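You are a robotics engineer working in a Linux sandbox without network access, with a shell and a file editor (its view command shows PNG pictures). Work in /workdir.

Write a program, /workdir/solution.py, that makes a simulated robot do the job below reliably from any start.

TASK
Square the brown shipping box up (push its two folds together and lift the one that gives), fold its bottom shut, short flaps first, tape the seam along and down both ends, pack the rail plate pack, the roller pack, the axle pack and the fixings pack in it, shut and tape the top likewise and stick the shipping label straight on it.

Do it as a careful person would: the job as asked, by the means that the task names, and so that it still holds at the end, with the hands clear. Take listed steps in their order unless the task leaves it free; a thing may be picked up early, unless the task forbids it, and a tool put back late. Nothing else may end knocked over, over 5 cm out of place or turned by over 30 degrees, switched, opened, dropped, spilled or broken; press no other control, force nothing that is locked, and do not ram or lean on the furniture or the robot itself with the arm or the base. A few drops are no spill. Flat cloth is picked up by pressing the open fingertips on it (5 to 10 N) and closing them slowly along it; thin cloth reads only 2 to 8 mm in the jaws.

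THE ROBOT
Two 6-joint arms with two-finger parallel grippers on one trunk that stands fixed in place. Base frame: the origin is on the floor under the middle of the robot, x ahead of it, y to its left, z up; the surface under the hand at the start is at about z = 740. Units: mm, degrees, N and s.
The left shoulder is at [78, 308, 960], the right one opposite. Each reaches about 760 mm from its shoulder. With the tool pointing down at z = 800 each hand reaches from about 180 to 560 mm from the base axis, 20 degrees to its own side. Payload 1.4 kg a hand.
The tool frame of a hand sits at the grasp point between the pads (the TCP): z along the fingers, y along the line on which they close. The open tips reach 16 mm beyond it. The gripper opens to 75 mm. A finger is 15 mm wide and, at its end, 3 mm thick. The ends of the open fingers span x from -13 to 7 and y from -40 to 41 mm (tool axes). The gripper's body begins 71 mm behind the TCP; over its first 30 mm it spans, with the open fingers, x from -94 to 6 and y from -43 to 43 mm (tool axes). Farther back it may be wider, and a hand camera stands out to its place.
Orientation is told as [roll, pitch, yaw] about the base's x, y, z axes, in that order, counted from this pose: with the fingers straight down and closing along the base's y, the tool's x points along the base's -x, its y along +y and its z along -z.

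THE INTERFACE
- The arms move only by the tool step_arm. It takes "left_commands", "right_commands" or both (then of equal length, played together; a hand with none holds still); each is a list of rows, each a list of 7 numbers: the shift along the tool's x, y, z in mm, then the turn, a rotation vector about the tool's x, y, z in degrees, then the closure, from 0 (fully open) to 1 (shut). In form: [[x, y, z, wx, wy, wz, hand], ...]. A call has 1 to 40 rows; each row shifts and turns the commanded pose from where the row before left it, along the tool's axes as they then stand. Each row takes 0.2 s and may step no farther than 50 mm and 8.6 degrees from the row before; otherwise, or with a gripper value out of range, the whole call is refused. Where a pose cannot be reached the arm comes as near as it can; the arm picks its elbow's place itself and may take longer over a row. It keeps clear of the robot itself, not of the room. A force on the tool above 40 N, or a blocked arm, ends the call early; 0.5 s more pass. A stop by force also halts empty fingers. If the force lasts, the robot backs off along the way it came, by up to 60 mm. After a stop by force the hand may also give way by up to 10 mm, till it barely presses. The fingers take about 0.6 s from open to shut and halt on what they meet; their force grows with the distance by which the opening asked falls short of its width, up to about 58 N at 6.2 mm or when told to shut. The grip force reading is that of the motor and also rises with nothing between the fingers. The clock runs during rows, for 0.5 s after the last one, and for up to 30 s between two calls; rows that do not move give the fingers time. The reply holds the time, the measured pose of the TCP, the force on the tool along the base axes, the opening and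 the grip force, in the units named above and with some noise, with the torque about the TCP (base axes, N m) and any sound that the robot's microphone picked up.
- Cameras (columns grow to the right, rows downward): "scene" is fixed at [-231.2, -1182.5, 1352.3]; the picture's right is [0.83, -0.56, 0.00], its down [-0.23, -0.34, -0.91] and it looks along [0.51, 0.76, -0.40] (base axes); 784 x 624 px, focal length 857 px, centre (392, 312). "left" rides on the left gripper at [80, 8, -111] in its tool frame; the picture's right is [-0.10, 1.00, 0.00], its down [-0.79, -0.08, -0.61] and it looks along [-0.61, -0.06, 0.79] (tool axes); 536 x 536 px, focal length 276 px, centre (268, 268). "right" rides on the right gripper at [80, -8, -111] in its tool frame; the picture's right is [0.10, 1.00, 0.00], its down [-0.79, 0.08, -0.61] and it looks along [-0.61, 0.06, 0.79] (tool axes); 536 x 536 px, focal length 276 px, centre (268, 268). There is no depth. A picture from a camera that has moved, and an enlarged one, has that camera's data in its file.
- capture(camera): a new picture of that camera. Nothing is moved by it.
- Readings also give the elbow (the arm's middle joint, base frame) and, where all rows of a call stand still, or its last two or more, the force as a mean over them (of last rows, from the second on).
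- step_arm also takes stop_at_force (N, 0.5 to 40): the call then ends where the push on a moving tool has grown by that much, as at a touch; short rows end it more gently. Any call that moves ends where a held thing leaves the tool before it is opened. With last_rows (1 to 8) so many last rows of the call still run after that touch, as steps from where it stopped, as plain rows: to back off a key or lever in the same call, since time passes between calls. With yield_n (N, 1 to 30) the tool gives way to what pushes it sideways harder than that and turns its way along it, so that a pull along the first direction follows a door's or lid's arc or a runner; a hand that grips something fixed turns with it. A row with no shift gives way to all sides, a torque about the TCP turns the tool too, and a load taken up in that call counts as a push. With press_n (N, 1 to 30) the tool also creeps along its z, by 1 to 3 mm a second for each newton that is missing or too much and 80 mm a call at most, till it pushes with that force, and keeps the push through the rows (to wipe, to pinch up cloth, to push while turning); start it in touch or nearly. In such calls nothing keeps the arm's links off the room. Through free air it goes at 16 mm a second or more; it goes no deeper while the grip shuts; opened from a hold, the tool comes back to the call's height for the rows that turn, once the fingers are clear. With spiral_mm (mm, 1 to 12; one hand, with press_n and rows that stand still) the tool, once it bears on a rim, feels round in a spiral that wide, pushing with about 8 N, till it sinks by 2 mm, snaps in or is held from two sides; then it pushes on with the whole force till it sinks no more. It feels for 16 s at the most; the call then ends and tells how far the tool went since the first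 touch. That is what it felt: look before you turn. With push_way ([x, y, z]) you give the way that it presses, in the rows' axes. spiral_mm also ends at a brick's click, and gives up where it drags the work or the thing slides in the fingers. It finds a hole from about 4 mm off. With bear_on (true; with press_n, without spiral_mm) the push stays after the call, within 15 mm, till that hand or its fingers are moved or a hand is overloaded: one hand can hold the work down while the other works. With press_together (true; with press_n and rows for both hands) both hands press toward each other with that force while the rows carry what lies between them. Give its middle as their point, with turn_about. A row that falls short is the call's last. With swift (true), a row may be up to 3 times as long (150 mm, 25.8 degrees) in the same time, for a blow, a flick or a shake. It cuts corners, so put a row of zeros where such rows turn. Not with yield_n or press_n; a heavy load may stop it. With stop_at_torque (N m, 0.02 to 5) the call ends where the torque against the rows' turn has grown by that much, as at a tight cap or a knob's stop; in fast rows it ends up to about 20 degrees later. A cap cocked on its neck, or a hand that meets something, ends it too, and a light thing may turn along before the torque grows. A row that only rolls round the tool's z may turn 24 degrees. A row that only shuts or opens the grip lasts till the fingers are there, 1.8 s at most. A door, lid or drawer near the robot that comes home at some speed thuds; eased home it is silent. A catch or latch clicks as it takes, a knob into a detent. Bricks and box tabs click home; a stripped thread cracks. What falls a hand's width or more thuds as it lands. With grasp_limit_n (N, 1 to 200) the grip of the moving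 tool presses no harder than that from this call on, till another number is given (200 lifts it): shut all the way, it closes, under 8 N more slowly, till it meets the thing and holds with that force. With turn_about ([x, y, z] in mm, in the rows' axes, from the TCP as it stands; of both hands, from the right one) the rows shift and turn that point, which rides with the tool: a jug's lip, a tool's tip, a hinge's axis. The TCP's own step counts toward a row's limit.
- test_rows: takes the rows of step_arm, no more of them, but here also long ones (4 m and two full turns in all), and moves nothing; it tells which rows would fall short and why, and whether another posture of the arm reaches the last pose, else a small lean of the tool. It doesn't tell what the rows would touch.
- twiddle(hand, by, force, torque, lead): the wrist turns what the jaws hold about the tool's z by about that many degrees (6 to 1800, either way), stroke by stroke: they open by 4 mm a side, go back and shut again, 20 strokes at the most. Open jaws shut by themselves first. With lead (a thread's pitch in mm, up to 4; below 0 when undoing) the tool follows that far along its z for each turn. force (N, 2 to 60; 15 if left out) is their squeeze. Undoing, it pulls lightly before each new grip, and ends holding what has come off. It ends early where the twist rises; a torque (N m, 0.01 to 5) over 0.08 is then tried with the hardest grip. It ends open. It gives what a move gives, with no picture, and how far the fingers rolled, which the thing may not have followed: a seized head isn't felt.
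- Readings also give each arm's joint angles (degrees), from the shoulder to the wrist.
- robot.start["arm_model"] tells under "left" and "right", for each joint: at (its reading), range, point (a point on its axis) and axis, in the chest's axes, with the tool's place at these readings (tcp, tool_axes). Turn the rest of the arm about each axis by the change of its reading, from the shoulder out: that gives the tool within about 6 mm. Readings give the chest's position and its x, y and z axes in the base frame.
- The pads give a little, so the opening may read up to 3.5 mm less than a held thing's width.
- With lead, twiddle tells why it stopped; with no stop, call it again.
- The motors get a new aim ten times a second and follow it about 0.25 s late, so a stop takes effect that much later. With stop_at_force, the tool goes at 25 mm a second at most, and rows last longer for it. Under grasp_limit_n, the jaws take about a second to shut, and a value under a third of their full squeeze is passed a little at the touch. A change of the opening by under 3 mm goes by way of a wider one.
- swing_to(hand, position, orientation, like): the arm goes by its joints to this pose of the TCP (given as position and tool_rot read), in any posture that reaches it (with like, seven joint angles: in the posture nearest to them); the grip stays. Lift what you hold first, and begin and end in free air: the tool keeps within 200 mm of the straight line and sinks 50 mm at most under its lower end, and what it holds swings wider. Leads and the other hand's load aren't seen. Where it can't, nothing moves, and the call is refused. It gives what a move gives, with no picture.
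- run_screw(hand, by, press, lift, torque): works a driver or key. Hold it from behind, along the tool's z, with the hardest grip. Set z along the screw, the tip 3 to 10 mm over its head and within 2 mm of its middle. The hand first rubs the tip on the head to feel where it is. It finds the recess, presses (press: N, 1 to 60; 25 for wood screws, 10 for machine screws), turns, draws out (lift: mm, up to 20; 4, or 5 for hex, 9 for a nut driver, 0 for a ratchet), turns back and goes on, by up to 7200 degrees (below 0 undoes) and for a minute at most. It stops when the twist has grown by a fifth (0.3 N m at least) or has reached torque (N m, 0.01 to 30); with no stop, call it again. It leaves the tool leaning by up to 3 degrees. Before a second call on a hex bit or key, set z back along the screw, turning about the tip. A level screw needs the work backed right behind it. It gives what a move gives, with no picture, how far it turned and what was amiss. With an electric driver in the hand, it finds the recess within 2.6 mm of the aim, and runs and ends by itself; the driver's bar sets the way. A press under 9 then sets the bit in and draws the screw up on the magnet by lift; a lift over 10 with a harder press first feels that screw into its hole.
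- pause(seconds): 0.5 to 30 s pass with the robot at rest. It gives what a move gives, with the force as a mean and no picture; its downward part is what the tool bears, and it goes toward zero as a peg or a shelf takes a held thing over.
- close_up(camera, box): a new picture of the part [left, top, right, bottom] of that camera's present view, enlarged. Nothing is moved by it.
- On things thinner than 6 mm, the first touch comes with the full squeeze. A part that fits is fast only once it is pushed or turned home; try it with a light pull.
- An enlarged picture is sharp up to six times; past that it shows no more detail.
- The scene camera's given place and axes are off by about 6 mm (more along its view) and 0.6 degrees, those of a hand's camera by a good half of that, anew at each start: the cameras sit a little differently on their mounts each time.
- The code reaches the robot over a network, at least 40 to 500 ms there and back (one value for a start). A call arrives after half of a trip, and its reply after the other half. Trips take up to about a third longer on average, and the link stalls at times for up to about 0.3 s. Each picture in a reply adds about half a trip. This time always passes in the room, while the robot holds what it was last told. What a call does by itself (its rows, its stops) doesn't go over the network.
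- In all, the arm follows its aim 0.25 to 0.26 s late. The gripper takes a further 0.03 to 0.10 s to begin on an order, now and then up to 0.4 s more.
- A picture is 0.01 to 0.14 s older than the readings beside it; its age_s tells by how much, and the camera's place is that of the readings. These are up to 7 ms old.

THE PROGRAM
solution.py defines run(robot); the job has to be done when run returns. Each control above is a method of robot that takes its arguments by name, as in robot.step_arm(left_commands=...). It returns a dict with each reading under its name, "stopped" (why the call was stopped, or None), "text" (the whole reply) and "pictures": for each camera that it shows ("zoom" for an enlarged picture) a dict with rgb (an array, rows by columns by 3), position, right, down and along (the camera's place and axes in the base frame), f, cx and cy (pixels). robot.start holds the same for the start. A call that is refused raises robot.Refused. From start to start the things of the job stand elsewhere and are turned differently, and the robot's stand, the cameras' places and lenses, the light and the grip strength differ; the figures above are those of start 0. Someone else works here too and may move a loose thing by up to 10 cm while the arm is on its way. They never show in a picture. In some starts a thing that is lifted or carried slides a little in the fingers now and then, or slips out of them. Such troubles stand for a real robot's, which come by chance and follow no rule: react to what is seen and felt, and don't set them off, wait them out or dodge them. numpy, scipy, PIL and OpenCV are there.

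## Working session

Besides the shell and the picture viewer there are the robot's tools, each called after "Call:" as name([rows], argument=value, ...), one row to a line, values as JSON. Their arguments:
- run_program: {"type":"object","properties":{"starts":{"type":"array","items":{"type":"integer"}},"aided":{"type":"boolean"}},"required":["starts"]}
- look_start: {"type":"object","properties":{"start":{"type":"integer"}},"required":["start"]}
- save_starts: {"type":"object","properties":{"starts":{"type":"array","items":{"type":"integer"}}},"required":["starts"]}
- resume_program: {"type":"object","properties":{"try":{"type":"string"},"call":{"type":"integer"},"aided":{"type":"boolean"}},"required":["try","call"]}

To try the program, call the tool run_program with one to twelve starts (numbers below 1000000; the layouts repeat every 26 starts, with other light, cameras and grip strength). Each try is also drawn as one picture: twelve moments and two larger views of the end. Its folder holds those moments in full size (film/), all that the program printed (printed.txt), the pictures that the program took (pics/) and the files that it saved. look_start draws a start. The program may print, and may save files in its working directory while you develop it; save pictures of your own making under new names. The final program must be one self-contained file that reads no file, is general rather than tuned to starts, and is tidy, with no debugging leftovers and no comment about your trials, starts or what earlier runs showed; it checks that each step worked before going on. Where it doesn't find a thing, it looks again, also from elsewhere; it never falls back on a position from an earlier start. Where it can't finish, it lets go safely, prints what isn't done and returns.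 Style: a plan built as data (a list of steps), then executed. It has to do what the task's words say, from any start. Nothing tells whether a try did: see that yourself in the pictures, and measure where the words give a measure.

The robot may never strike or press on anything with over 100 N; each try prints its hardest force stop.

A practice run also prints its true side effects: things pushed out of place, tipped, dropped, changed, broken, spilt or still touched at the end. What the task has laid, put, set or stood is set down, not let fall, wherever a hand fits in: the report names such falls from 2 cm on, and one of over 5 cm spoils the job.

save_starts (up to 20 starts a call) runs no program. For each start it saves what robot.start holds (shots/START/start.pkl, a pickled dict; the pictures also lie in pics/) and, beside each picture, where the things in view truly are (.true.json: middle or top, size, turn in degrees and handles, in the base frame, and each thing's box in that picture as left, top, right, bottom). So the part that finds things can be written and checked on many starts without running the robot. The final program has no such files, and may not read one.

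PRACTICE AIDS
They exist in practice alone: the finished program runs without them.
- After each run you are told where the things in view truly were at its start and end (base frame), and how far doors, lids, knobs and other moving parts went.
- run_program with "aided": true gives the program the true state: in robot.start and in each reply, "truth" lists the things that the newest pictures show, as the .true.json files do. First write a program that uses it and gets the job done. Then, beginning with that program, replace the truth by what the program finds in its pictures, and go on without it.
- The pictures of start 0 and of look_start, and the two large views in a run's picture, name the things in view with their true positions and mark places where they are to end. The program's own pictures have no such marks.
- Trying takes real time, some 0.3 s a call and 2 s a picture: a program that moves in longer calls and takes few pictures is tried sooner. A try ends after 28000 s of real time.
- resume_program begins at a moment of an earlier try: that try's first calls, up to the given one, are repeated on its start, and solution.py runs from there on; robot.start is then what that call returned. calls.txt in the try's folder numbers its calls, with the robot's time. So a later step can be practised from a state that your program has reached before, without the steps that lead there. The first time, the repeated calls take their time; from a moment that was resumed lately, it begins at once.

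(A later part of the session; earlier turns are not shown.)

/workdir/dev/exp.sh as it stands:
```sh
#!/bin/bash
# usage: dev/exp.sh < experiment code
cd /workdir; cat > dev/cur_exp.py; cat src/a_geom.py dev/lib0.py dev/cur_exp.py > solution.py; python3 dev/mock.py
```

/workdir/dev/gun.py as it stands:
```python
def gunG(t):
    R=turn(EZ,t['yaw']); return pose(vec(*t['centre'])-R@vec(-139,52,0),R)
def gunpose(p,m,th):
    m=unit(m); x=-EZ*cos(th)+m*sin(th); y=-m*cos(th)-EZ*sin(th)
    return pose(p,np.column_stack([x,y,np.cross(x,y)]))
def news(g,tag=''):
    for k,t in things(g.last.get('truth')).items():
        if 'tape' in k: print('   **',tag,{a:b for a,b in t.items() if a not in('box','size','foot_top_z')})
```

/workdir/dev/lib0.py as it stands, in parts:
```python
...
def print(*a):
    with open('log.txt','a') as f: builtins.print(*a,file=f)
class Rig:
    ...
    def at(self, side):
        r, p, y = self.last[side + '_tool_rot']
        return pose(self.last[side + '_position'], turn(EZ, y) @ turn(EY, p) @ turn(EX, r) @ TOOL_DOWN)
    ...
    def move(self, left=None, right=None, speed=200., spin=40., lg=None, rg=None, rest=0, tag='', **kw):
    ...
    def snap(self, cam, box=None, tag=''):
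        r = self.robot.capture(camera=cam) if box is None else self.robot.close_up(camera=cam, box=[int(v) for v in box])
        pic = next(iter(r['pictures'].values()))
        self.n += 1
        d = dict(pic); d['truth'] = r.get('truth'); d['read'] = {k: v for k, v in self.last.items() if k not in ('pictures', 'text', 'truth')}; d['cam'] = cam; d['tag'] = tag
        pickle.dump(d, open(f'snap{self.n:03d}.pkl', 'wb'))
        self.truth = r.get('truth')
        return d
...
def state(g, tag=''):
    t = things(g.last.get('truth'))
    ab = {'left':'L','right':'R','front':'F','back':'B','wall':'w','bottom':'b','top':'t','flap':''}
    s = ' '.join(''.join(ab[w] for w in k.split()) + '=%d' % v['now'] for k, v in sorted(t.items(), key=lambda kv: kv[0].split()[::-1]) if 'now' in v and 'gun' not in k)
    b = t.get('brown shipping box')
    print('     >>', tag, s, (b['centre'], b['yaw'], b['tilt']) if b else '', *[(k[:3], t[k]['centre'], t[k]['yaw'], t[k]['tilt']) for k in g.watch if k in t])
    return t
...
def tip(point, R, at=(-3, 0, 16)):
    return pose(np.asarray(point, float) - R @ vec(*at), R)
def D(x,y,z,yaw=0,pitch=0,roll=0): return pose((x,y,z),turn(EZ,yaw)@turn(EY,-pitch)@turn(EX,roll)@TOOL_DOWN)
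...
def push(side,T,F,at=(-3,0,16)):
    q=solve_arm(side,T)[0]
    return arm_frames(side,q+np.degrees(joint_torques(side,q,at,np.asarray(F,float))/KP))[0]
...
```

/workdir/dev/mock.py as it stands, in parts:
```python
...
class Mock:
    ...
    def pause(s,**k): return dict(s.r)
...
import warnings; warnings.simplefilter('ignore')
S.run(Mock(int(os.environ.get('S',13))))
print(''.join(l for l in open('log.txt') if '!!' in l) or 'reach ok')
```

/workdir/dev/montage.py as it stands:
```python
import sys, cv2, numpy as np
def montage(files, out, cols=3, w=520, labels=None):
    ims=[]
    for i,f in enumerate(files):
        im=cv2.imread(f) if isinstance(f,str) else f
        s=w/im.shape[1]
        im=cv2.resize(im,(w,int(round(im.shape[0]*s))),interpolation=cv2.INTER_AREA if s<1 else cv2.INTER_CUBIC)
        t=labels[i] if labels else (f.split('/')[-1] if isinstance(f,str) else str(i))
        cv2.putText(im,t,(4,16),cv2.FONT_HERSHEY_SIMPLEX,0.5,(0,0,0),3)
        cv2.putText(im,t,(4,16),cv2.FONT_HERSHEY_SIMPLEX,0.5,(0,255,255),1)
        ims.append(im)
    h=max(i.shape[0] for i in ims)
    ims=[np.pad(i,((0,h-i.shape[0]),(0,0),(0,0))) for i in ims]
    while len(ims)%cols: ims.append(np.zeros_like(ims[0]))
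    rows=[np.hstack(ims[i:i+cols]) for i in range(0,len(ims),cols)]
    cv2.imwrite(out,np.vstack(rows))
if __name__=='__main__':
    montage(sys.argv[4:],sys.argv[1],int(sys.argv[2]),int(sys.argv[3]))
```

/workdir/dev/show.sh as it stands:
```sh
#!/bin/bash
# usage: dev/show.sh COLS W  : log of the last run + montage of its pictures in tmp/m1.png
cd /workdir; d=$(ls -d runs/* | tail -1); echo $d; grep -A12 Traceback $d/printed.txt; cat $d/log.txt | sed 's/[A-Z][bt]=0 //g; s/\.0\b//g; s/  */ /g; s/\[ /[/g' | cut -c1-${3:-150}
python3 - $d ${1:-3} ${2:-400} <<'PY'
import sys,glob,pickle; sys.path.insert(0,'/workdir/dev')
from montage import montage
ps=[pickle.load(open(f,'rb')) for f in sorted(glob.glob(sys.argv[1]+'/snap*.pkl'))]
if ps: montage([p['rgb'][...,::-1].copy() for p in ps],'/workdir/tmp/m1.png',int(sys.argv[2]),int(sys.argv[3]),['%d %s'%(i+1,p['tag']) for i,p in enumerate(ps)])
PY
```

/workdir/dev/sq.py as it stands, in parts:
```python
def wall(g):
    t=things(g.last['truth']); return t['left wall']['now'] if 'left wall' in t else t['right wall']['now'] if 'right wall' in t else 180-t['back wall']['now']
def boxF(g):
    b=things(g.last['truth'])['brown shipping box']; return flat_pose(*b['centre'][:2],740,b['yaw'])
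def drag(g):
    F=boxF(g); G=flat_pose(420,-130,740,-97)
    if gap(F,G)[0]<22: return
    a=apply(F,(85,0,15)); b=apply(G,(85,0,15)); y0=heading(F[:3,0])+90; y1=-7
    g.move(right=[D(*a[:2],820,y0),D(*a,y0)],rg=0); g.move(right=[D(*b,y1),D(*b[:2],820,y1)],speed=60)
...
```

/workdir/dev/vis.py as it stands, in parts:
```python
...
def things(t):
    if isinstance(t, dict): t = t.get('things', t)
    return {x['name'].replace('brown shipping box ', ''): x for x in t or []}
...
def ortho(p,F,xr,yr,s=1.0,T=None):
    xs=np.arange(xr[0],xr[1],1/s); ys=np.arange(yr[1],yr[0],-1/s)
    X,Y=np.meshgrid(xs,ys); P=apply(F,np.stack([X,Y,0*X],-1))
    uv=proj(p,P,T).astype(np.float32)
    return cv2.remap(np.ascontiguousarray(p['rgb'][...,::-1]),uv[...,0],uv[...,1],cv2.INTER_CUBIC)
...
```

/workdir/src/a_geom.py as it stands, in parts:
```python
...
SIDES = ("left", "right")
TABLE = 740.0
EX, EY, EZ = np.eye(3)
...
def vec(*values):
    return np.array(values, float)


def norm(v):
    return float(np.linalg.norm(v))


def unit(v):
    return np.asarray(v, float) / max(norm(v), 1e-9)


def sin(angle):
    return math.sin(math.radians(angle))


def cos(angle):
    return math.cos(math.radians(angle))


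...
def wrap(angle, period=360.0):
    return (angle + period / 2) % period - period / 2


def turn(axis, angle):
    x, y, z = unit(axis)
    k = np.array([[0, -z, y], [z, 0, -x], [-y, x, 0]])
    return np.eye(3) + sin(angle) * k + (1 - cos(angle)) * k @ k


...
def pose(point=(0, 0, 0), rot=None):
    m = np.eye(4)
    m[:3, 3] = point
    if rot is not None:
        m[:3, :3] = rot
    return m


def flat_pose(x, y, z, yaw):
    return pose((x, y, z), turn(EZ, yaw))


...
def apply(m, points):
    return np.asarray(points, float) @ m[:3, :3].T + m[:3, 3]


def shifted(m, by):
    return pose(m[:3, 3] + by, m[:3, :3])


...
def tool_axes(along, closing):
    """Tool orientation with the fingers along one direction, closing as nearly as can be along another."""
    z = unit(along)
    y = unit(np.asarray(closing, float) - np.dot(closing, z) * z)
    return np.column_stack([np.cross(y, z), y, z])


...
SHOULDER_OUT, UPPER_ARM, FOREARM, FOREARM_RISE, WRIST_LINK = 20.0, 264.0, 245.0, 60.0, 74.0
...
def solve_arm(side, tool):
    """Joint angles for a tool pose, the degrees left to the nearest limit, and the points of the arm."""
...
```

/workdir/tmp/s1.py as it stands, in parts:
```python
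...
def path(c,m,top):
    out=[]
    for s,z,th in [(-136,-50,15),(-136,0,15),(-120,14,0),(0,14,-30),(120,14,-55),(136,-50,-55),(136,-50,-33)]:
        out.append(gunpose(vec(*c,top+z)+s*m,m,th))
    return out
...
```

Call:
resume_program(try="016_start10", call=27, aided=true)

```text
start 10: the program ran to its end; ended at 218 s after 23 calls; force stops 1, the hardest at 40 N; side effects: order left is still touched; picture: runs/019_start10/film.png
truly, at the start (base frame, mm): brown shipping box middle [447.0, -71.0, 742.0], turned -100.0 degrees; rail plate pack middle [502.0, 234.0, 754.0], turned -9.0 degrees; brown shipping box inside top [403.0, -63.0, 828.0], turned -100.0 degrees; roller pack middle [292.0, 145.0, 755.0], turned 153.0 degrees; axle pack middle [253.0, 15.0, 751.0], turned -91.0 degrees; fixings pack middle [340.0, 296.0, 757.0], turned -12.0 degrees; shipping label middle [570.0, 120.0, 815.0], turned -90.0 degrees; brown shipping box front bottom flap middle [355.0, -55.0, 742.0], turned to 0.0 degrees (shut 90.0, open 0.0); brown shipping box left bottom flap middle [365.0, -21.0, 749.0], turned to 0.0 degrees (shut 90.0, open 0.0); brown shipping box back bottom flap middle [327.0, -223.0, 752.0], turned to 0.0 degrees (shut 90.0, open 0.0); brown shipping box left wall middle [453.0, -36.0, 749.0], turned to 2.0 degrees (shut 90.0, open 0.0); brown shipping box back wall middle [419.0, -238.0, 752.0], turned to 178.0 degrees (shut 90.0, open 0.0); brown shipping box right bottom flap middle [324.0, -258.0, 745.0], turned to -0.0 degrees (shut 90.0, open 0.0); brown shipping box right wall middle [413.0, -273.0, 745.0], turned to 2.0 degrees (shut 90.0, open 0.0); brown shipping box left top flap middle [542.0, -51.0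, 749.0], turned to 0.0 degrees (shut 90.0, open 0.0); brown shipping box front top flap middle [540.0, -86.0, 742.0], turned to 0.0 degrees (shut 90.0, open 0.0)
truly, at the end (base frame, mm): brown shipping box middle [436.0, -155.0, 742.0], turned -103.0 degrees; rail plate pack middle [502.0, 234.0, 754.0], turned -9.0 degrees; roller pack middle [289.0, 145.0, 755.0], turned 152.0 degrees; axle pack middle [253.0, 15.0, 751.0], turned -91.0 degrees; fixings pack middle [340.0, 296.0, 757.0], turned -12.0 degrees; shipping label middle [570.0, 120.0, 815.0], turned -90.0 degrees; brown shipping box left wall middle [462.0, -38.0, 829.0], turned to 88.7 degrees (shut 90.0, open 0.0); brown shipping box left bottom flap middle [374.0, -18.0, 829.0], turned to -0.0 degrees (shut 90.0, open 0.0); red tape gun middle [419.0, -541.0, 769.0], turned 10.0 degrees; brown shipping box left top flap middle [550.0, -57.0, 829.0], turned to -0.0 degrees (shut 90.0, open 0.0); brown shipping box front bottom flap middle [344.0, -134.0, 742.0], turned to 0.1 degrees (shut 90.0, open 0.0); brown shipping box right wall middle [409.0, -275.0, 829.0], turned to 88.7 degrees (shut 90.0, open 0.0); brown shipping box front top flap middle [527.0, -175.0, 742.0], turned to 0.2 degrees (shut 90.0, open 0.0); brown shipping box right top flap middle [496.0, -295.0, 828.0], turned to 0.0 degrees (shut 90.0, open 0.0); brown shipping box right bottom flap middle [321.0, -256.0, 828.0], turned to 0.0 degrees (shut 90.0, open 0.0); brown shipping box back wall middle [435.0, -158.0, 915.0], turned to 91.3 degrees (shut 90.0, open 0.0)
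truly, parts that move: brown shipping box front bottom flap turns from 90 (shut) to 0 (open) degrees: 0 at the start, 0 to 0.2 on the way, 0.1 at the end; brown shipping box left bottom flap turns from 90 (shut) to 0 (open) degrees: 0 at the start, 0 to 0 on the way, -0 at the end; brown shipping box back bottom flap turns from 90 (shut) to 0 (open) degrees: 0 at the start, 0 to 0 on the way, 0 at the end; brown shipping box left wall turns from 90 (shut) to 0 (open) degrees: 2 at the start, 2 to 135 on the way, 88.7 at the end; brown shipping box back wall turns from 90 (shut) to 0 (open) degrees: 178 at the start, 45 to 178 on the way, 91.3 at the end; brown shipping box right bottom flap turns from 90 (shut) to 0 (open) degrees: -0 at the start, -0 to -0 on the way, 0 at the end; brown shipping box right wall turns from 90 (shut) to 0 (open) degrees: 2 at the start, 2 to 135 on the way, 88.7 at the end; brown shipping box left top flap turns from 90 (shut) to 0 (open) degrees: 0 at the start, 0 to 0 on the way, -0 at the end
```

```bash
cd /workdir && dev/show.sh 1 700 220 | grep -v " at "
```

```text
runs/019_start10
 >> 95 Bw=92 Lw=87 Rw=87 ([422, -157, 742], -98, 0)
 >> 30 Lw=47 Rw=47 ([422, -157, 742], -98, 0)
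 >> 95 Bw=93 Lw=86 Rw=86 ([424, -154, 742], -99, 0)
 >> wait Bw=92 Lw=87 Rw=87 ([424, -155, 742], -99, 0)
 >> 30 Lw=47 Rw=47 ([424, -155, 742], -99, 0)
 >> 130 Bw=45 Lw=135 Rw=135 ([424, -195, 754], -99, 6)
 >> 30 Lw=50 Rw=50 ([431, -160, 742], -100, 0)
 >> 130 Bw=59 Lw=120 Rw=120 ([431, -172, 746], -103, 2)
 >> wait Bw=58 Lw=121 Rw=121 ([430, -173, 747], -103, 2)
 >> 80 Bw=99 Lw=80 Rw=80 ([434, -156, 742], -103, 0)
 >> 30 Lw=80 Rw=80 ([434, -156, 742], -103, 0)
 >> wait Lw=78 Rw=78 ([434, -156, 742], -103, 0)
 >> 150 Bw=45 Lw=135 Rw=135 ([433, -170, 757], -105, 7)
 >> 30 Lw=88 Rw=88 ([436, -155, 742], -103, 0)
 >> Lw=88 Rw=88 ([436, -155, 742], -103, 0)
```

```bash
cd /workdir
cat > src/b_body.py <<'E'

# ---------------------------------------------------------------- room for the arms
# The arms are sets of balls; everything else is a block, given as (pose, half sizes).

FINGER_BALLS = np.array([(3, 1, 13, 3), (-6, 1, 13, 3), (2, 2, -5, 5), (-22, 2, -5, 5), (0, 6, -25, 8),
                         (-42, 5, -25, 8), (-3, 13, -46, 11), (-48, 13, -46, 11), (-86, 4, -46, 9)], float)
HAND_BALLS = np.array([(-44, 0, -90, 35), (-44, 0, -128, 33), (-44, 0, -166, 37), (-20, 35, -66, 16),
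                       (-20, -35, -66, 16), (-68, 35, -66, 16), (-68, -35, -66, 16), (88, 0, -120, 17),
                       (55, 0, -110, 8), (20, 0, -100, 8)], float)
FINGER_COUNT = 2 * len(FINGER_BALLS)


def block(frame, low, high):
    low, high = vec(*low), vec(*high)
    return frame @ pose((low + high) / 2), (high - low) / 2


TABLE_BLOCK = block(np.eye(4), (130, -1500, 0), (1500, 1500, TABLE))
STAND_BLOCKS = [block(np.eye(4), (-400, -450, 0), (115, 450, 860)), block(np.eye(4), (-100, -70, 0), (70, 70, 1700))]


def arm_balls(side, tool, opening=0.0):
    """Centres and radii of the balls of one arm (fingers first), and the degrees left to a joint limit."""
    joints, spare, (shoulder, elbow, pitch, wrist) = solve_arm(side, tool)
    finger = FINGER_BALLS + (0, opening / 2, 0, 0)
    hand = np.vstack([np.stack([finger, finger * (1, -1, 1, 1)], axis=1).reshape(-1, 4), HAND_BALLS])
    across = turn(EZ, joints[0]) @ EY
    rise = unit(np.cross(pitch - elbow, across)) * FOREARM_RISE
    links = [(wrist + 72 * unit(np.cross(wrist - pitch, across)), 42), (pitch, 42), (elbow, 50)]
    links += [(pitch + share * (elbow + rise - pitch), 34) for share in (0.25, 0.5, 0.75, 1.0)]
    links += [(elbow + share * (shoulder - elbow), 36) for share in (0.3, 0.55)]
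    centres = np.vstack([apply(tool, hand[:, :3])] + [centre for centre, _ in links])
    return centres, np.append(hand[:, 3], [radius for _, radius in links]), spare


def block_distances(points, blocks):
    """Distance of each point from the nearest block; below zero inside one."""
    nearest = np.full(len(points), 999.0)
    for frame, half in blocks:
        beyond = np.abs((points - frame[:3, 3]) @ frame[:3, :3]) - half
        nearest = np.minimum(nearest, np.linalg.norm(np.maximum(beyond, 0), axis=1) + np.minimum(beyond.max(axis=1), 0))
    return nearest


def between_arms(left, right):
    """Room between two sets of balls."""
    return float(np.min(np.linalg.norm(left[0][:, None] - right[0], axis=2) - left[1][:, None] - right[1]))
E
sed -i 's#cat src/a_geom.py dev/lib0.py#cat src/a_geom.py src/b_body.py dev/lib0.py#' dev/exp.sh
echo "exec(open('/workdir/src/b_body.py').read())" >> dev/vis.py
cat > dev/qt.py <<'E'
def clamp(side,C,beta,gam,cam,out=0,off=(0,0)):
    # C: frame at the box centre, x along the box to the right, y forward, z up
    s=-1 if side=='left' else 1
    d=vec(0,cos(gam),-sin(gam)); along=-s*EX*cos(beta)+d*sin(beta)
    x=cam*unit(-s*EX*sin(beta)-d*cos(beta))
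    R=np.column_stack([x,np.cross(along,x),along])
    return C@pose(vec(s*(124+out),*off)-R@vec(6*cam,0,16),R)
E
cat > tmp/s3.py <<'E'
import sys; sys.path.insert(0,'/workdir/dev')
from vis import *
exec(open('/workdir/dev/qt.py').read())
for x,y,yaw in ((436,-155,-103),(400,-150,-90),(470,-150,-90),(400,-60,-90),(470,-60,-90),(520,-100,-95),(470,-200,-105)):
  for name,z0,z1 in (('lie>stand',87,135),('stand>lie',135,87),('lie>up',87,135)):
    if name=='lie>up': continue
    row=[]
    for side in SIDES:
        res=[]
        for cam,betas in ((1,(15,25,35,45)),(-1,(15,25))):
            for beta in betas:
                for g0 in (-30,-20,-10,0,10,20):
                    sp=cl=99
                    for a,z in ((0,z0),(0,175),(30,175),(60,175),(90,175),(90,z1)):
                        C=flat_pose(x,y,740+z,yaw)@pose(rot=turn(EX,-a))
                        for out in ((0,30) if z<175 else (0,)):
                            c,r,s=arm_balls(side,clamp(side,C,beta,g0,cam,out),75)
                            sp=min(sp,s); cl=min(cl,np.min(block_distances(c,[TABLE_BLOCK]+STAND_BLOCKS)-r))
                    res.append((round(min(sp,cl)),round(sp),round(cl),cam,beta,g0))
        row.append(max(res))
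    print((x,y,yaw),name,*row)
E
python3 tmp/s3.py; tail -3 runs/019*/calls.txt
```

```text
(436, -155, -103) lie>stand (14, 14, 22, 1, 25, 10) (8, 8, 25, 1, 35, 20)
(436, -155, -103) stand>lie (16, 16, 32, 1, 35, 10) (8, 8, 44, 1, 45, 20)
(400, -150, -90) lie>stand (-6, -6, 30, 1, 45, 20) (6, 6, 27, 1, 45, 10)
(400, -150, -90) stand>lie (2, 2, 44, -1, 25, 20) (6, 6, 50, 1, 45, 10)
(470, -150, -90) lie>stand (5, 5, 37, -1, 25, 20) (-4, -4, 27, 1, 45, 10)
(470, -150, -90) stand>lie (14, 14, 44, -1, 25, 20) (1, 1, 38, 1, 35, 0)
(400, -60, -90) lie>stand (0, 0, 19, 1, 25, 20) (10, 10, 25, 1, 35, 20)
(400, -60, -90) stand>lie (9, 9, 10, 1, 25, 20) (10, 10, 26, 1, 35, 20)
(470, -60, -90) lie>stand (12, 12, 25, 1, 35, 20) (7, 7, 25, 1, 35, 10)
(470, -60, -90) stand>lie (14, 14, 44, 1, 45, 20) (11, 11, 32, 1, 35, 10)
(520, -100, -95) lie>stand (15, 15, 22, 1, 25, 10) (5, 5, 27, 1, 45, 10)
(520, -100, -95) stand>lie (15, 15, 21, 1, 25, 0) (8, 8, 21, 1, 25, 0)
(470, -200, -105) lie>stand (11, 11, 23, 1, 25, -10) (8, 8, 25, 1, 35, 10)
(470, -200, -105) stand>lie (14, 14, 14, -1, 15, 0) (9, 9, 32, 1, 35, 10)
48 215.3 s step_arm
49 218.2 s step_arm
50 218.3 s capture
```

```bash
cd /workdir && cat >> dev/qt.py <<'E'
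def quarter(g,x,y,yaw,z0,z1,par={'left':(25,10,1),'right':(35,20,1)},sq=18,dx=0):
    C=lambda a,z: flat_pose(x,y,740+z,yaw)@pose((0,dx*a/90,0),turn(EX,-a))
    both=lambda L: {s:[clamp(s,C(a,z),*par[s],o) for a,z,o in L] for s in SIDES}
    g.move(**both([(0,z0+90,40),(0,z0,40)]),lg=0,rg=0,tag='near')
    g.move(**both([(0,z0,-sq)]),speed=60,rest=2,tag='clamp'); state(g); g.snap('scene')
    g.move(**both([(0,z0+40,-sq)]+[(a,178,-sq) for a in (15,30,45,60,75,90)]),speed=100,spin=25,tag='turned'); state(g); g.snap('scene')
    g.move(**both([(90,z1-4,-sq)]),speed=60,tag='down')
    g.move(**both([(90,z1-4,40)]),speed=60); state(g); g.snap('scene')
    g.move(**both([(90,z1+80,60)]))
E
( cat dev/sq.py dev/gun.py dev/qt.py; cat <<'E'
def run(robot):
    g=Rig(robot); F=flat_pose(436,-156,740,-103); Q=F[:3,:3]
    g.move(left=[shifted(g.aim['left'],Q@(-30,0,10)),shifted(g.aim['left'],Q@(-50,0,150))],right=shifted(g.aim['right'],Q@(0,0,100)))
    quarter(g,436,-156,-103,89,135)
    for k,t in things(g.last['truth']).items():
        if 'wall' in k: print(k,t['centre'],t['axis'])
E
) | S=10 FROM=/workdir/runs/019_start10/last.pkl dev/exp.sh
```

```text
  !! unreachable  right 2 3 -9.285595387609021 [-34.1  41.2  83.   97.3  43.9  62. ]
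```

Call:
resume_program(try="019_start10", call=50, aided=true)

```text
start 10: the program ran to its end; ended at 236 s after 10 calls; force stops 0; side effects: none; picture: runs/020_start10/film.png
truly, at the start (base frame, mm): brown shipping box middle [447.0, -71.0, 742.0], turned -100.0 degrees; rail plate pack middle [502.0, 234.0, 754.0], turned -9.0 degrees; brown shipping box inside top [403.0, -63.0, 828.0], turned -100.0 degrees; roller pack middle [292.0, 145.0, 755.0], turned 153.0 degrees; axle pack middle [253.0, 15.0, 751.0], turned -91.0 degrees; fixings pack middle [340.0, 296.0, 757.0], turned -12.0 degrees; shipping label middle [570.0, 120.0, 815.0], turned -90.0 degrees; brown shipping box front bottom flap middle [355.0, -55.0, 742.0], turned to 0.0 degrees (shut 90.0, open 0.0); brown shipping box left bottom flap middle [365.0, -21.0, 749.0], turned to 0.0 degrees (shut 90.0, open 0.0); brown shipping box back bottom flap middle [327.0, -223.0, 752.0], turned to 0.0 degrees (shut 90.0, open 0.0); brown shipping box left wall middle [453.0, -36.0, 749.0], turned to 2.0 degrees (shut 90.0, open 0.0); brown shipping box back wall middle [419.0, -238.0, 752.0], turned to 178.0 degrees (shut 90.0, open 0.0); brown shipping box right bottom flap middle [324.0, -258.0, 745.0], turned to -0.0 degrees (shut 90.0, open 0.0); brown shipping box right wall middle [413.0, -273.0, 745.0], turned to 2.0 degrees (shut 90.0, open 0.0); brown shipping box left top flap middle [542.0, -51.0, 749.0], turned to 0.0 degrees (shut 90.0, open 0.0); brown shipping box front top flap middle [540.0, -86.0, 742.0], turned to 0.0 degrees (shut 90.0, open 0.0)
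truly, at the end (base frame, mm): brown shipping box middle [412.0, -28.0, 742.0], turned -107.0 degrees; rail plate pack middle [502.0, 234.0, 754.0], turned -9.0 degrees; brown shipping box inside top [370.0, -15.0, 828.0], turned -107.0 degrees; roller pack middle [284.0, 151.0, 755.0], turned 154.0 degrees; axle pack middle [252.0, 15.0, 751.0], turned -92.0 degrees; fixings pack middle [340.0, 296.0, 757.0], turned -12.0 degrees; shipping label middle [568.0, 124.0, 815.0], turned -92.0 degrees; brown shipping box left wall middle [431.0, 33.0, 808.0], turned to 47.8 degrees (shut 90.0, open 0.0); brown shipping box left top flap middle [517.0, 6.0, 807.0], turned to 1.3 degrees (shut 90.0, open 0.0); brown shipping box right top flap middle [445.0, -225.0, 806.0], turned to 0.5 degrees (shut 90.0, open 0.0); brown shipping box right wall middle [359.0, -199.0, 805.0], turned to 47.8 degrees (shut 90.0, open 0.0); brown shipping box left bottom flap middle [346.0, 60.0, 808.0], turned to -0.0 degrees (shut 90.0, open 0.0); brown shipping box back top flap middle [468.0, -165.0, 871.0], turned to 1.0 degrees (shut 90.0, open 0.0); brown shipping box back wall middle [378.0, -137.0, 871.0], turned to 132.3 degrees (shut 90.0, open 0.0); label feeder middle [594.0, 123.0, 777.0], turned -92.0 degrees; brown shipping box right bottom flap middle [273.0, -172.0, 805.0], turned to 0.0 degrees (shut 90.0, open 0.0)
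truly, parts that move: brown shipping box front bottom flap turns from 90 (shut) to 0 (open) degrees: 0 at the start, 0 to 1.2 on the way, 1.1 at the end; brown shipping box left bottom flap turns from 90 (shut) to 0 (open) degrees: 0 at the start, 0 to 0 on the way, -0 at the end; brown shipping box back bottom flap turns from 90 (shut) to 0 (open) degrees: 0 at the start, 0 to 0 on the way, 0 at the end; brown shipping box left wall turns from 90 (shut) to 0 (open) degrees: 2 at the start, 2 to 135 on the way, 47.8 at the end; brown shipping box back wall turns from 90 (shut) to 0 (open) degrees: 178 at the start, 45 to 178 on the way, 132.3 at the end; brown shipping box right bottom flap turns from 90 (shut) to 0 (open) degrees: -0 at the start, -0 to -0 on the way, 0 at the end; brown shipping box right wall turns from 90 (shut) to 0 (open) degrees: 2 at the start, 2 to 135 on the way, 47.8 at the end; brown shipping box left top flap turns from 90 (shut) to 0 (open) degrees: 0 at the start, 0 to 1.3 on the way, 1.3 at the end
```

```bash
cd /workdir && dev/show.sh 3 500 220
```

```text
runs/020_start10
220 l at 444,19,901 err -8,-9,-9 F 1,-1,-1 w0
224 near l at 471,8,871 err -5,-12,42 F -8,5,14 w74
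224 near r at 389,-331,829 err -2,0,-2 F 0,0,1 w74
226 clamp l at 479,-22,868 err 16,14,39 F -7,14,12 w74
226 clamp r at 408,-285,830 err 3,-10,0 F -1,-5,1 w74
 >> Bw=91 Lw=88 Rw=88 ([441, -146, 742], -100, 0)
231 turned l at 457,-42,914 err -7,-6,-5 F -5,2,2 w75
231 turned r at 407,-279,918 err -3,-3,-4 F -3,1,1 w74
 >> Bw=121 Lw=58 Rw=58 ([391, -94, 770], -108, 14)
233 down l at 458,-46,883 err -6,-10,11 F 0,0,2 w75
233 down r at 409,-279,870 err -1,-4,-5 F 0,-2,-1 w74
234 l at 456,-8,869 err -21,-28,-4 F -3,-8,-2 w75
 >> Fb=1 Bt=1 Lt=1 Bw=132 Lw=47 Rw=47 ([412, -28, 742], -107, 0)
 !! unreachable right 2 3 -9.285595387609021 [-34.1 41.2 83. 97.3 43.9 62. ]
 TEXT ['right hand out of reach, approached as far as the arm can: row 2 (row 2: joint 4 at its end (1 is at the shoulder); short by 18 mm and 0 degrees)']
236 l at 474,27,921 err -7,-13,-35 F 0,1,-1 w75
236 r at 395,-340,911 err 3,12,-48 F -1,0,0 w74
left wall [431, 33, 808] [-0.95, 0.3, 0]
right wall [359, -199, 805] [-0.95, 0.3, 0]
back wall [378, -137, 871] [-0.95, 0.3, 0]
```

View /workdir/tmp/m1.png

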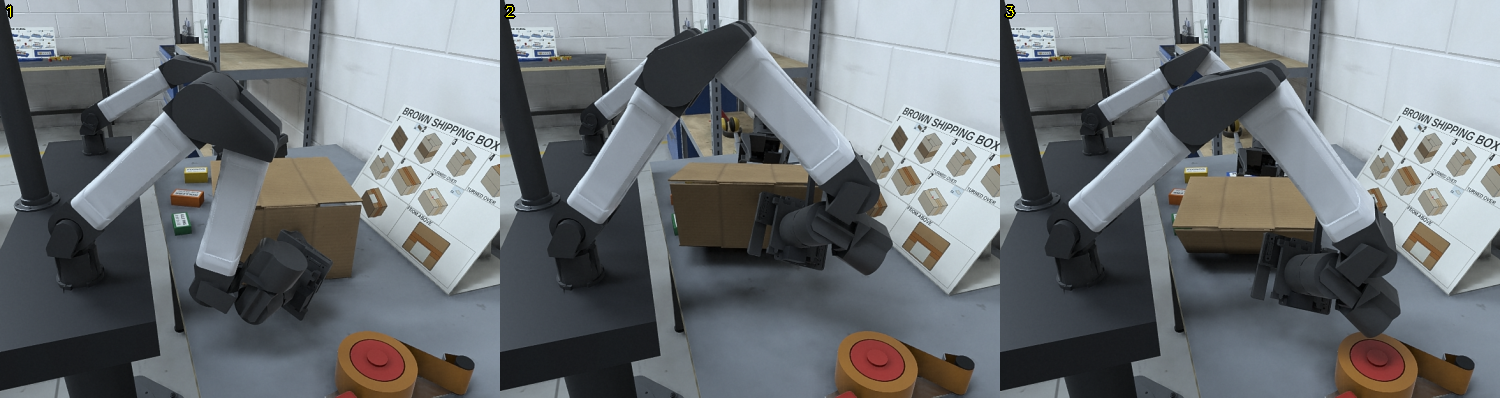

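```bash
cd /workdir && cat > tmp/lay2.py <<'E'
import sys; sys.path.insert(0,'/workdir/dev')
from vis import *
ims=[]
F=flat_pose(0,0,740,-90)
for n in range(26):
    st=pickle.load(open(f'/workdir/shots/{n}/start.pkl','rb'))
    s=.27; xr=(-480,760); yr=(100,900)
    im=ortho(st['pictures']['scene'],F,xr,yr,s)
    for x in range(200,801,100): cv2.line(im,(0,int((900-x)*s)),(400,int((900-x)*s)),(0,255,255) if x==400 else (255,255,0),1) if x in(200,400,600) else 0
    for y in (-300,0,300): cv2.line(im,(int((y+480)*s),0),(int((y+480)*s),300),(255,255,0),1)
    ims.append(im)
montage(ims,'/workdir/tmp/m1.png',5,335,[str(i) for i in range(26)])
E
python3 tmp/lay2.py
```

```text
(no output)
```

View /workdir/tmp/m1.png

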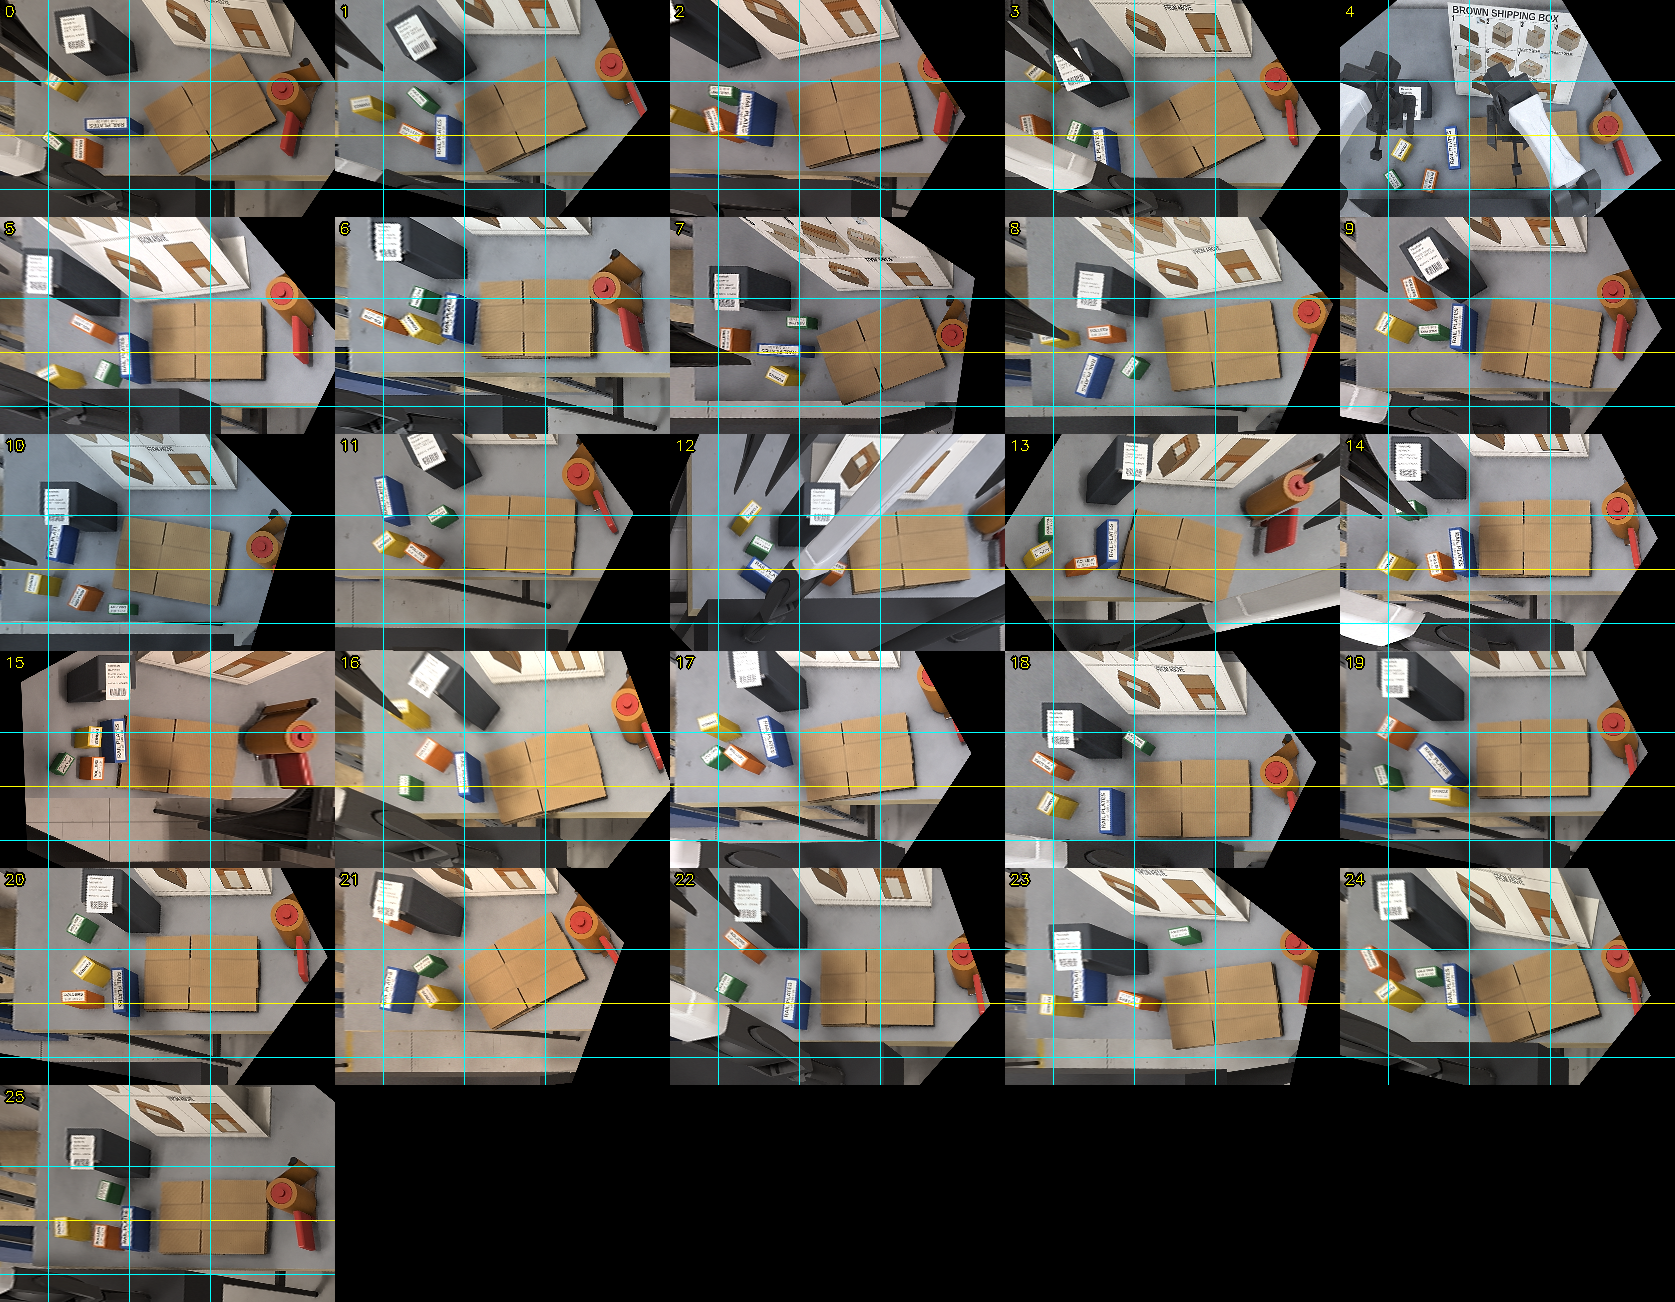

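```bash
cd /workdir
sed -i "s/os.environ.get('S',13)/os.environ.get('S',2)/" dev/mock.py
python3 - <<'E'
s=open('/workdir/dev/sq.py').read()
s=s[:s.index('def drag')]+'''
def shift_pack(g,name,to,yaw):
    t=things(g.last['truth'])[name]; x,y,z=t['centre']; a=wrap(t['yaw'],180)
    g.move(left=[D(x,y,840,a),D(x,y,763,a)],lg=0); g.move(lg=1,grasp_limit_n=15)
    g.move(left=[D(x,y,840,a),D(*to,840,yaw),D(*to,764,yaw)]); g.move(lg=0,grasp_limit_n=200); g.move(left=D(*to,860,yaw))
def square(g,lean=.35):
    F=boxF(g); Q=F[:3,:3]
    P=lambda u,v,z: apply(F,(u,v,z))
    RL=Q@tool_axes((sin(35),0.2,-cos(35)),(-1,0,0)); RR=Q@tool_axes((0,lean,-1),(-1,0,0))
    g.move(left=tip(P(-150,0,70),RL),right=tip(P(312,0,70),RR),lg=1,rg=1)
    g.move(left=tip(P(-150,0,-12),RL),right=tip(P(312,0,-12),RR),speed=60)
    zl=apply(g.at('left'),(-3,0,16))[2]-740; zr=apply(g.at('right'),(-3,0,16))[2]-740
    g.move(left=tip(P(-132,0,zl+3),RL),right=tip(P(312,0,zr+1),RR),speed=60)
    def L(f): return push('left',tip(P(-132,0,zl),RL),Q@(f*.8,0,-8))
    def R(a,f): return push('right',tip(P(116+170*cos(a),0,zr+170*sin(a)-np.interp(a,[20,70],[0,18])),RR),Q@(-f,0,0))
    for f in (0,12): g.move(left=L(f),right=R(0,f),speed=60)
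    for f in (14,18,22,26):
        g.move(left=L(f),right=R(8,f),speed=60,tag='f%d'%f); state(g)
        if wall(g)>4: break
    else: raise SystemExit
    ff=lambda a: np.interp(a,[0,15,30,50,70],[f,f*.9,11,6,3]); A=np.arange(10,75,5)
    g.move(left=[L(ff(a)) for a in A],right=[R(a,ff(a)) for a in A],speed=80); state(g)
    g.move(right=[R(a,0) for a in range(70,0,-5)],speed=60); state(g)
    g.move(left=[shifted(g.aim['left'],Q@(-30,0,30)),shifted(g.aim['left'],Q@(-40,0,80))],right=shifted(g.aim['right'],Q@(20,0,50))); state(g)
def bend(g,plan,tl=58,lean=.35):
    F=boxF(g); Q=F[:3,:3]; a0=wall(g)
    P=lambda u,v,z: apply(F,(u,v,z))
    RL=Q@tool_axes((sin(tl),0.3,-cos(tl)),(-1,0,0)); RR=Q@tool_axes((0,lean,-1),(-1,0,0))
    R=lambda a,o=0: tip(P(122+o+170*cos(a),0,170*sin(a)-16),RR)
    g.move(left=[tip(P(-150,0,70),RL),tip(P(-145,0,8),RL),tip(P(-128,0,6),RL)],right=[R(a0,40),R(a0,20),R(a0)],lg=1,rg=1,speed=100)
    out=[]
    for a1 in plan:
        if a1<0: g.last=g.robot.pause(seconds=-a1)
        else:
            A=np.linspace(a0,a1,int(abs(a1-a0)/5)+2)[1:]; a0=a1
            g.move(right=[R(a) for a in A],speed=80,rest=2)
        out.append('%d:%.1f'%(a1,wall(g)))
    print(*out)
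'''
open('/workdir/dev/sq.py','w').write(s)
E
( cat dev/sq.py dev/gun.py dev/qt.py; cat <<'E'
def run(robot):
    g=Rig(robot); shift_pack(g,'rail plate pack',(310,290),60); square(g); g.snap('scene')
    bend(g,(80,20,92,20,100,-30,20,110,-10,20,120,-5,20,120,-5,20,120,-10,20,120,-20,20,-30,120,-30,20,-30)); g.snap('scene')
E
) | dev/exp.sh
```

```text
(no output)
```

Call:
run_program(starts=[2], aided=true)

```text
start 2: the program ran to its end; ended at 296 s after 45 calls; force stops 1, the hardest at 40 N; side effects: none; picture: runs/021_start2/film.png
truly, at the start (base frame, mm): brown shipping box middle [428.0, -150.0, 742.0], turned -75.0 degrees; rail plate pack middle [421.0, 72.0, 754.0], turned 174.0 degrees; brown shipping box inside top [385.0, -162.0, 828.0], turned -75.0 degrees; roller pack middle [397.0, 161.0, 755.0], turned 19.0 degrees; axle pack middle [502.0, 164.0, 751.0], turned 88.0 degrees; fixings pack middle [419.0, 299.0, 757.0], turned 63.0 degrees; shipping label middle [655.0, 160.0, 815.0], turned -70.0 degrees; brown shipping box left bottom flap middle [332.0, -140.0, 749.0], turned to 0.0 degrees (shut 90.0, open 0.0); brown shipping box front bottom flap middle [338.0, -175.0, 742.0], turned to 0.0 degrees (shut 90.0, open 0.0); brown shipping box left wall middle [419.0, -116.0, 749.0], turned to 2.0 degrees (shut 90.0, open 0.0); brown shipping box left top flap middle [506.0, -93.0, 749.0], turned to 0.0 degrees (shut 90.0, open 0.0); brown shipping box front top flap middle [519.0, -126.0, 742.0], turned to 0.0 degrees (shut 90.0, open 0.0); brown shipping box back bottom flap middle [382.0, -339.0, 752.0], turned to 0.0 degrees (shut 90.0, open 0.0); brown shipping box back wall middle [473.0, -314.0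, 752.0], turned to 178.0 degrees (shut 90.0, open 0.0); brown shipping box right bottom flap middle [395.0, -372.0, 745.0], turned to -0.0 degrees (shut 90.0, open 0.0); brown shipping box right wall middle [482.0, -348.0, 745.0], turned to 2.0 degrees (shut 90.0, open 0.0)
truly, at the end (base frame, mm): brown shipping box middle [426.0, -130.0, 742.0], turned -76.0 degrees; rail plate pack middle [308.0, 291.0, 754.0], turned -122.0 degrees; brown shipping box inside top [382.0, -141.0, 828.0], turned -76.0 degrees; roller pack middle [397.0, 161.0, 755.0], turned 19.0 degrees; axle pack middle [502.0, 164.0, 751.0], turned 88.0 degrees; fixings pack middle [419.0, 299.0, 757.0], turned 63.0 degrees; shipping label middle [655.0, 160.0, 815.0], turned -70.0 degrees; brown shipping box right wall middle [474.0, -328.0, 761.0], turned to 13.0 degrees (shut 90.0, open 0.0); brown shipping box left wall middle [417.0, -94.0, 765.0], turned to 13.0 degrees (shut 90.0, open 0.0); brown shipping box back wall middle [465.0, -291.0, 784.0], turned to 167.0 degrees (shut 90.0, open 0.0); brown shipping box right bottom flap middle [387.0, -349.0, 761.0], turned to -0.0 degrees (shut 90.0, open 0.0); brown shipping box right top flap middle [561.0, -306.0, 761.0], turned to -0.0 degrees (shut 90.0, open 0.0); brown shipping box back bottom flap middle [374.0, -313.0, 784.0], turned to 0.0 degrees (shut 90.0, open 0.0); brown shipping box left bottom flap middle [329.0, -115.0, 765.0], turned to 0.0 degrees (shut 90.0, open 0.0); brown shipping box left top flap middle [504.0, -72.0, 765.0], turned to 0.0 degrees (shut 90.0, open 0.0); brown shipping box back top flap middle [556.0, -269.0, 784.0], turned to 0.0 degrees (shut 90.0, open 0.0)
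truly, parts that move: brown shipping box left bottom flap turns from 90 (shut) to 0 (open) degrees: 0 at the start, 0 to 0 on the way, 0 at the end; brown shipping box front bottom flap turns from 90 (shut) to 0 (open) degrees: 0 at the start, 0 to 0.2 on the way, 0.2 at the end; brown shipping box left wall turns from 90 (shut) to 0 (open) degrees: 2 at the start, 2 to 63.6 on the way, 13 at the end; brown shipping box left top flap turns from 90 (shut) to 0 (open) degrees: 0 at the start, 0 to 0 on the way, 0 at the end; brown shipping box front top flap turns from 90 (shut) to 0 (open) degrees: 0 at the start, 0 to 0.4 on the way, 0.4 at the end; brown shipping box back bottom flap turns from 90 (shut) to 0 (open) degrees: 0 at the start, 0 to 0 on the way, 0 at the end; brown shipping box back wall turns from 90 (shut) to 0 (open) degrees: 178 at the start, 116.4 to 178 on the way, 167 at the end; brown shipping box right bottom flap turns from 90 (shut) to 0 (open) degrees: -0 at the start, -0 to -0 on the way, -0 at the end
```

```bash
cd /workdir && dev/show.sh 2 500 420
```

```text
runs/021_start2
15 l at 383,2,763 err 2,0,23 F -7,9,15 w0
18 l at 383,-12,763 err 26,-26,36 F -2,1,9 w0
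20 l at 383,-15,765 err 0,21,0 F -3,9,8 w0
20 r at 488,-405,748 err 36,-49,11 F 2,-9,4 w0
21 f14 l at 383,-16,766 err -3,28,-7 F -4,13,10 w0
21 f14 r at 484,-404,764 err 38,-60,3 F 4,-11,-1 w0
 >> Bw=178 Lw=2 Rw=2 ([425, -129, 746], -76, 2)
22 f18 l at 383,-16,766 err -9,43,-21 F -5,15,9 w0
22 f18 r at 483,-402,766 err 52,-80,2 F 4,-15,0 w0
 >> Bw=172 Lw=7 Rw=7 ([424, -129, 742], -77, 0)
26 l at 383,-13,764 err 18,-15,28 F -1,2,12 w0
26 r at 473,-323,894 err 14,-19,7 F 0,-4,3 w0
 >> Bw=116 Lw=63 Rw=63 ([429, -130, 743], -75, 0)
 >> Bw=167 Lw=13 Rw=13 ([426, -130, 742], -76, 0)
 >> Bw=167 Lw=13 Rw=13 ([426, -130, 742], -76, 0)
 STOPPED stopped in row 9 (left hand): the force on the tool passed its limit at 40 N (the readings are from after the stop); the commanded pose is now the measured one
80:13 20:13 92:13 20:13 100:13 -30:13 20:13 110:13 -10:13 20:13 120:13 -5:13 20:13 120:13 -5:13 20:13 120:13 -10:13 20:13 120:13 -20:13 20:13 -30:13 120:13 -30:13 20:13 -30:13
```

```bash
cd /workdir && grep -n capture runs/021*/calls.txt | head -1; python3 - <<'E'
s=open('/workdir/dev/sq.py').read()
s=s.replace("""    g.move(left=[tip(P(-150,0,70),RL),tip(P(-145,0,8),RL),tip(P(-128,0,6),RL)],right=[R(a0,40),R(a0,20),R(a0)],lg=1,rg=1,speed=100)
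""","""    g.move(left=[tip(P(-150,0,70),RL),tip(P(-142,0,30),RL),tip(P(-142,0,-10),RL)],right=[R(a0,40),R(a0,20),R(a0)],lg=1,rg=1,speed=100,tag='back')
""").replace("tip(P(122+o+170*cos(a),0,170*sin(a)-16),RR)","push('right',tip(P(110+o+170*cos(a),0,170*sin(a)-20),RR),Q@(-(up and np.interp(a,[10,20,30,60],[0,12,11,2])),0,0))").replace("    R=lambda a,o=0:","    R=lambda a,o=0,up=0:").replace("[1:]; a0=a1\n            g.move(right=[R(a) for","[1:]; up=a1>a0 and a1<85; a0=a1\n            g.move(right=[R(a,0,up) for")
s=s.replace("else: raise SystemExit","else: print('not opened')")
open('/workdir/dev/sq.py','w').write(s)
E
( cat dev/sq.py dev/gun.py dev/qt.py; cat <<'E'
def run(robot):
    g=Rig(robot)
    bend(g,(80,20,84,92,20,84,100,-30,20,110,-10,20,120,-5,20,120,-5,20,120,-10,20,120,-20,20,-30,120,-30,20,-30),tl=54); g.snap('scene')
E
) | dev/exp.sh
```

```text
16:16 33.3 s capture
reach ok
```

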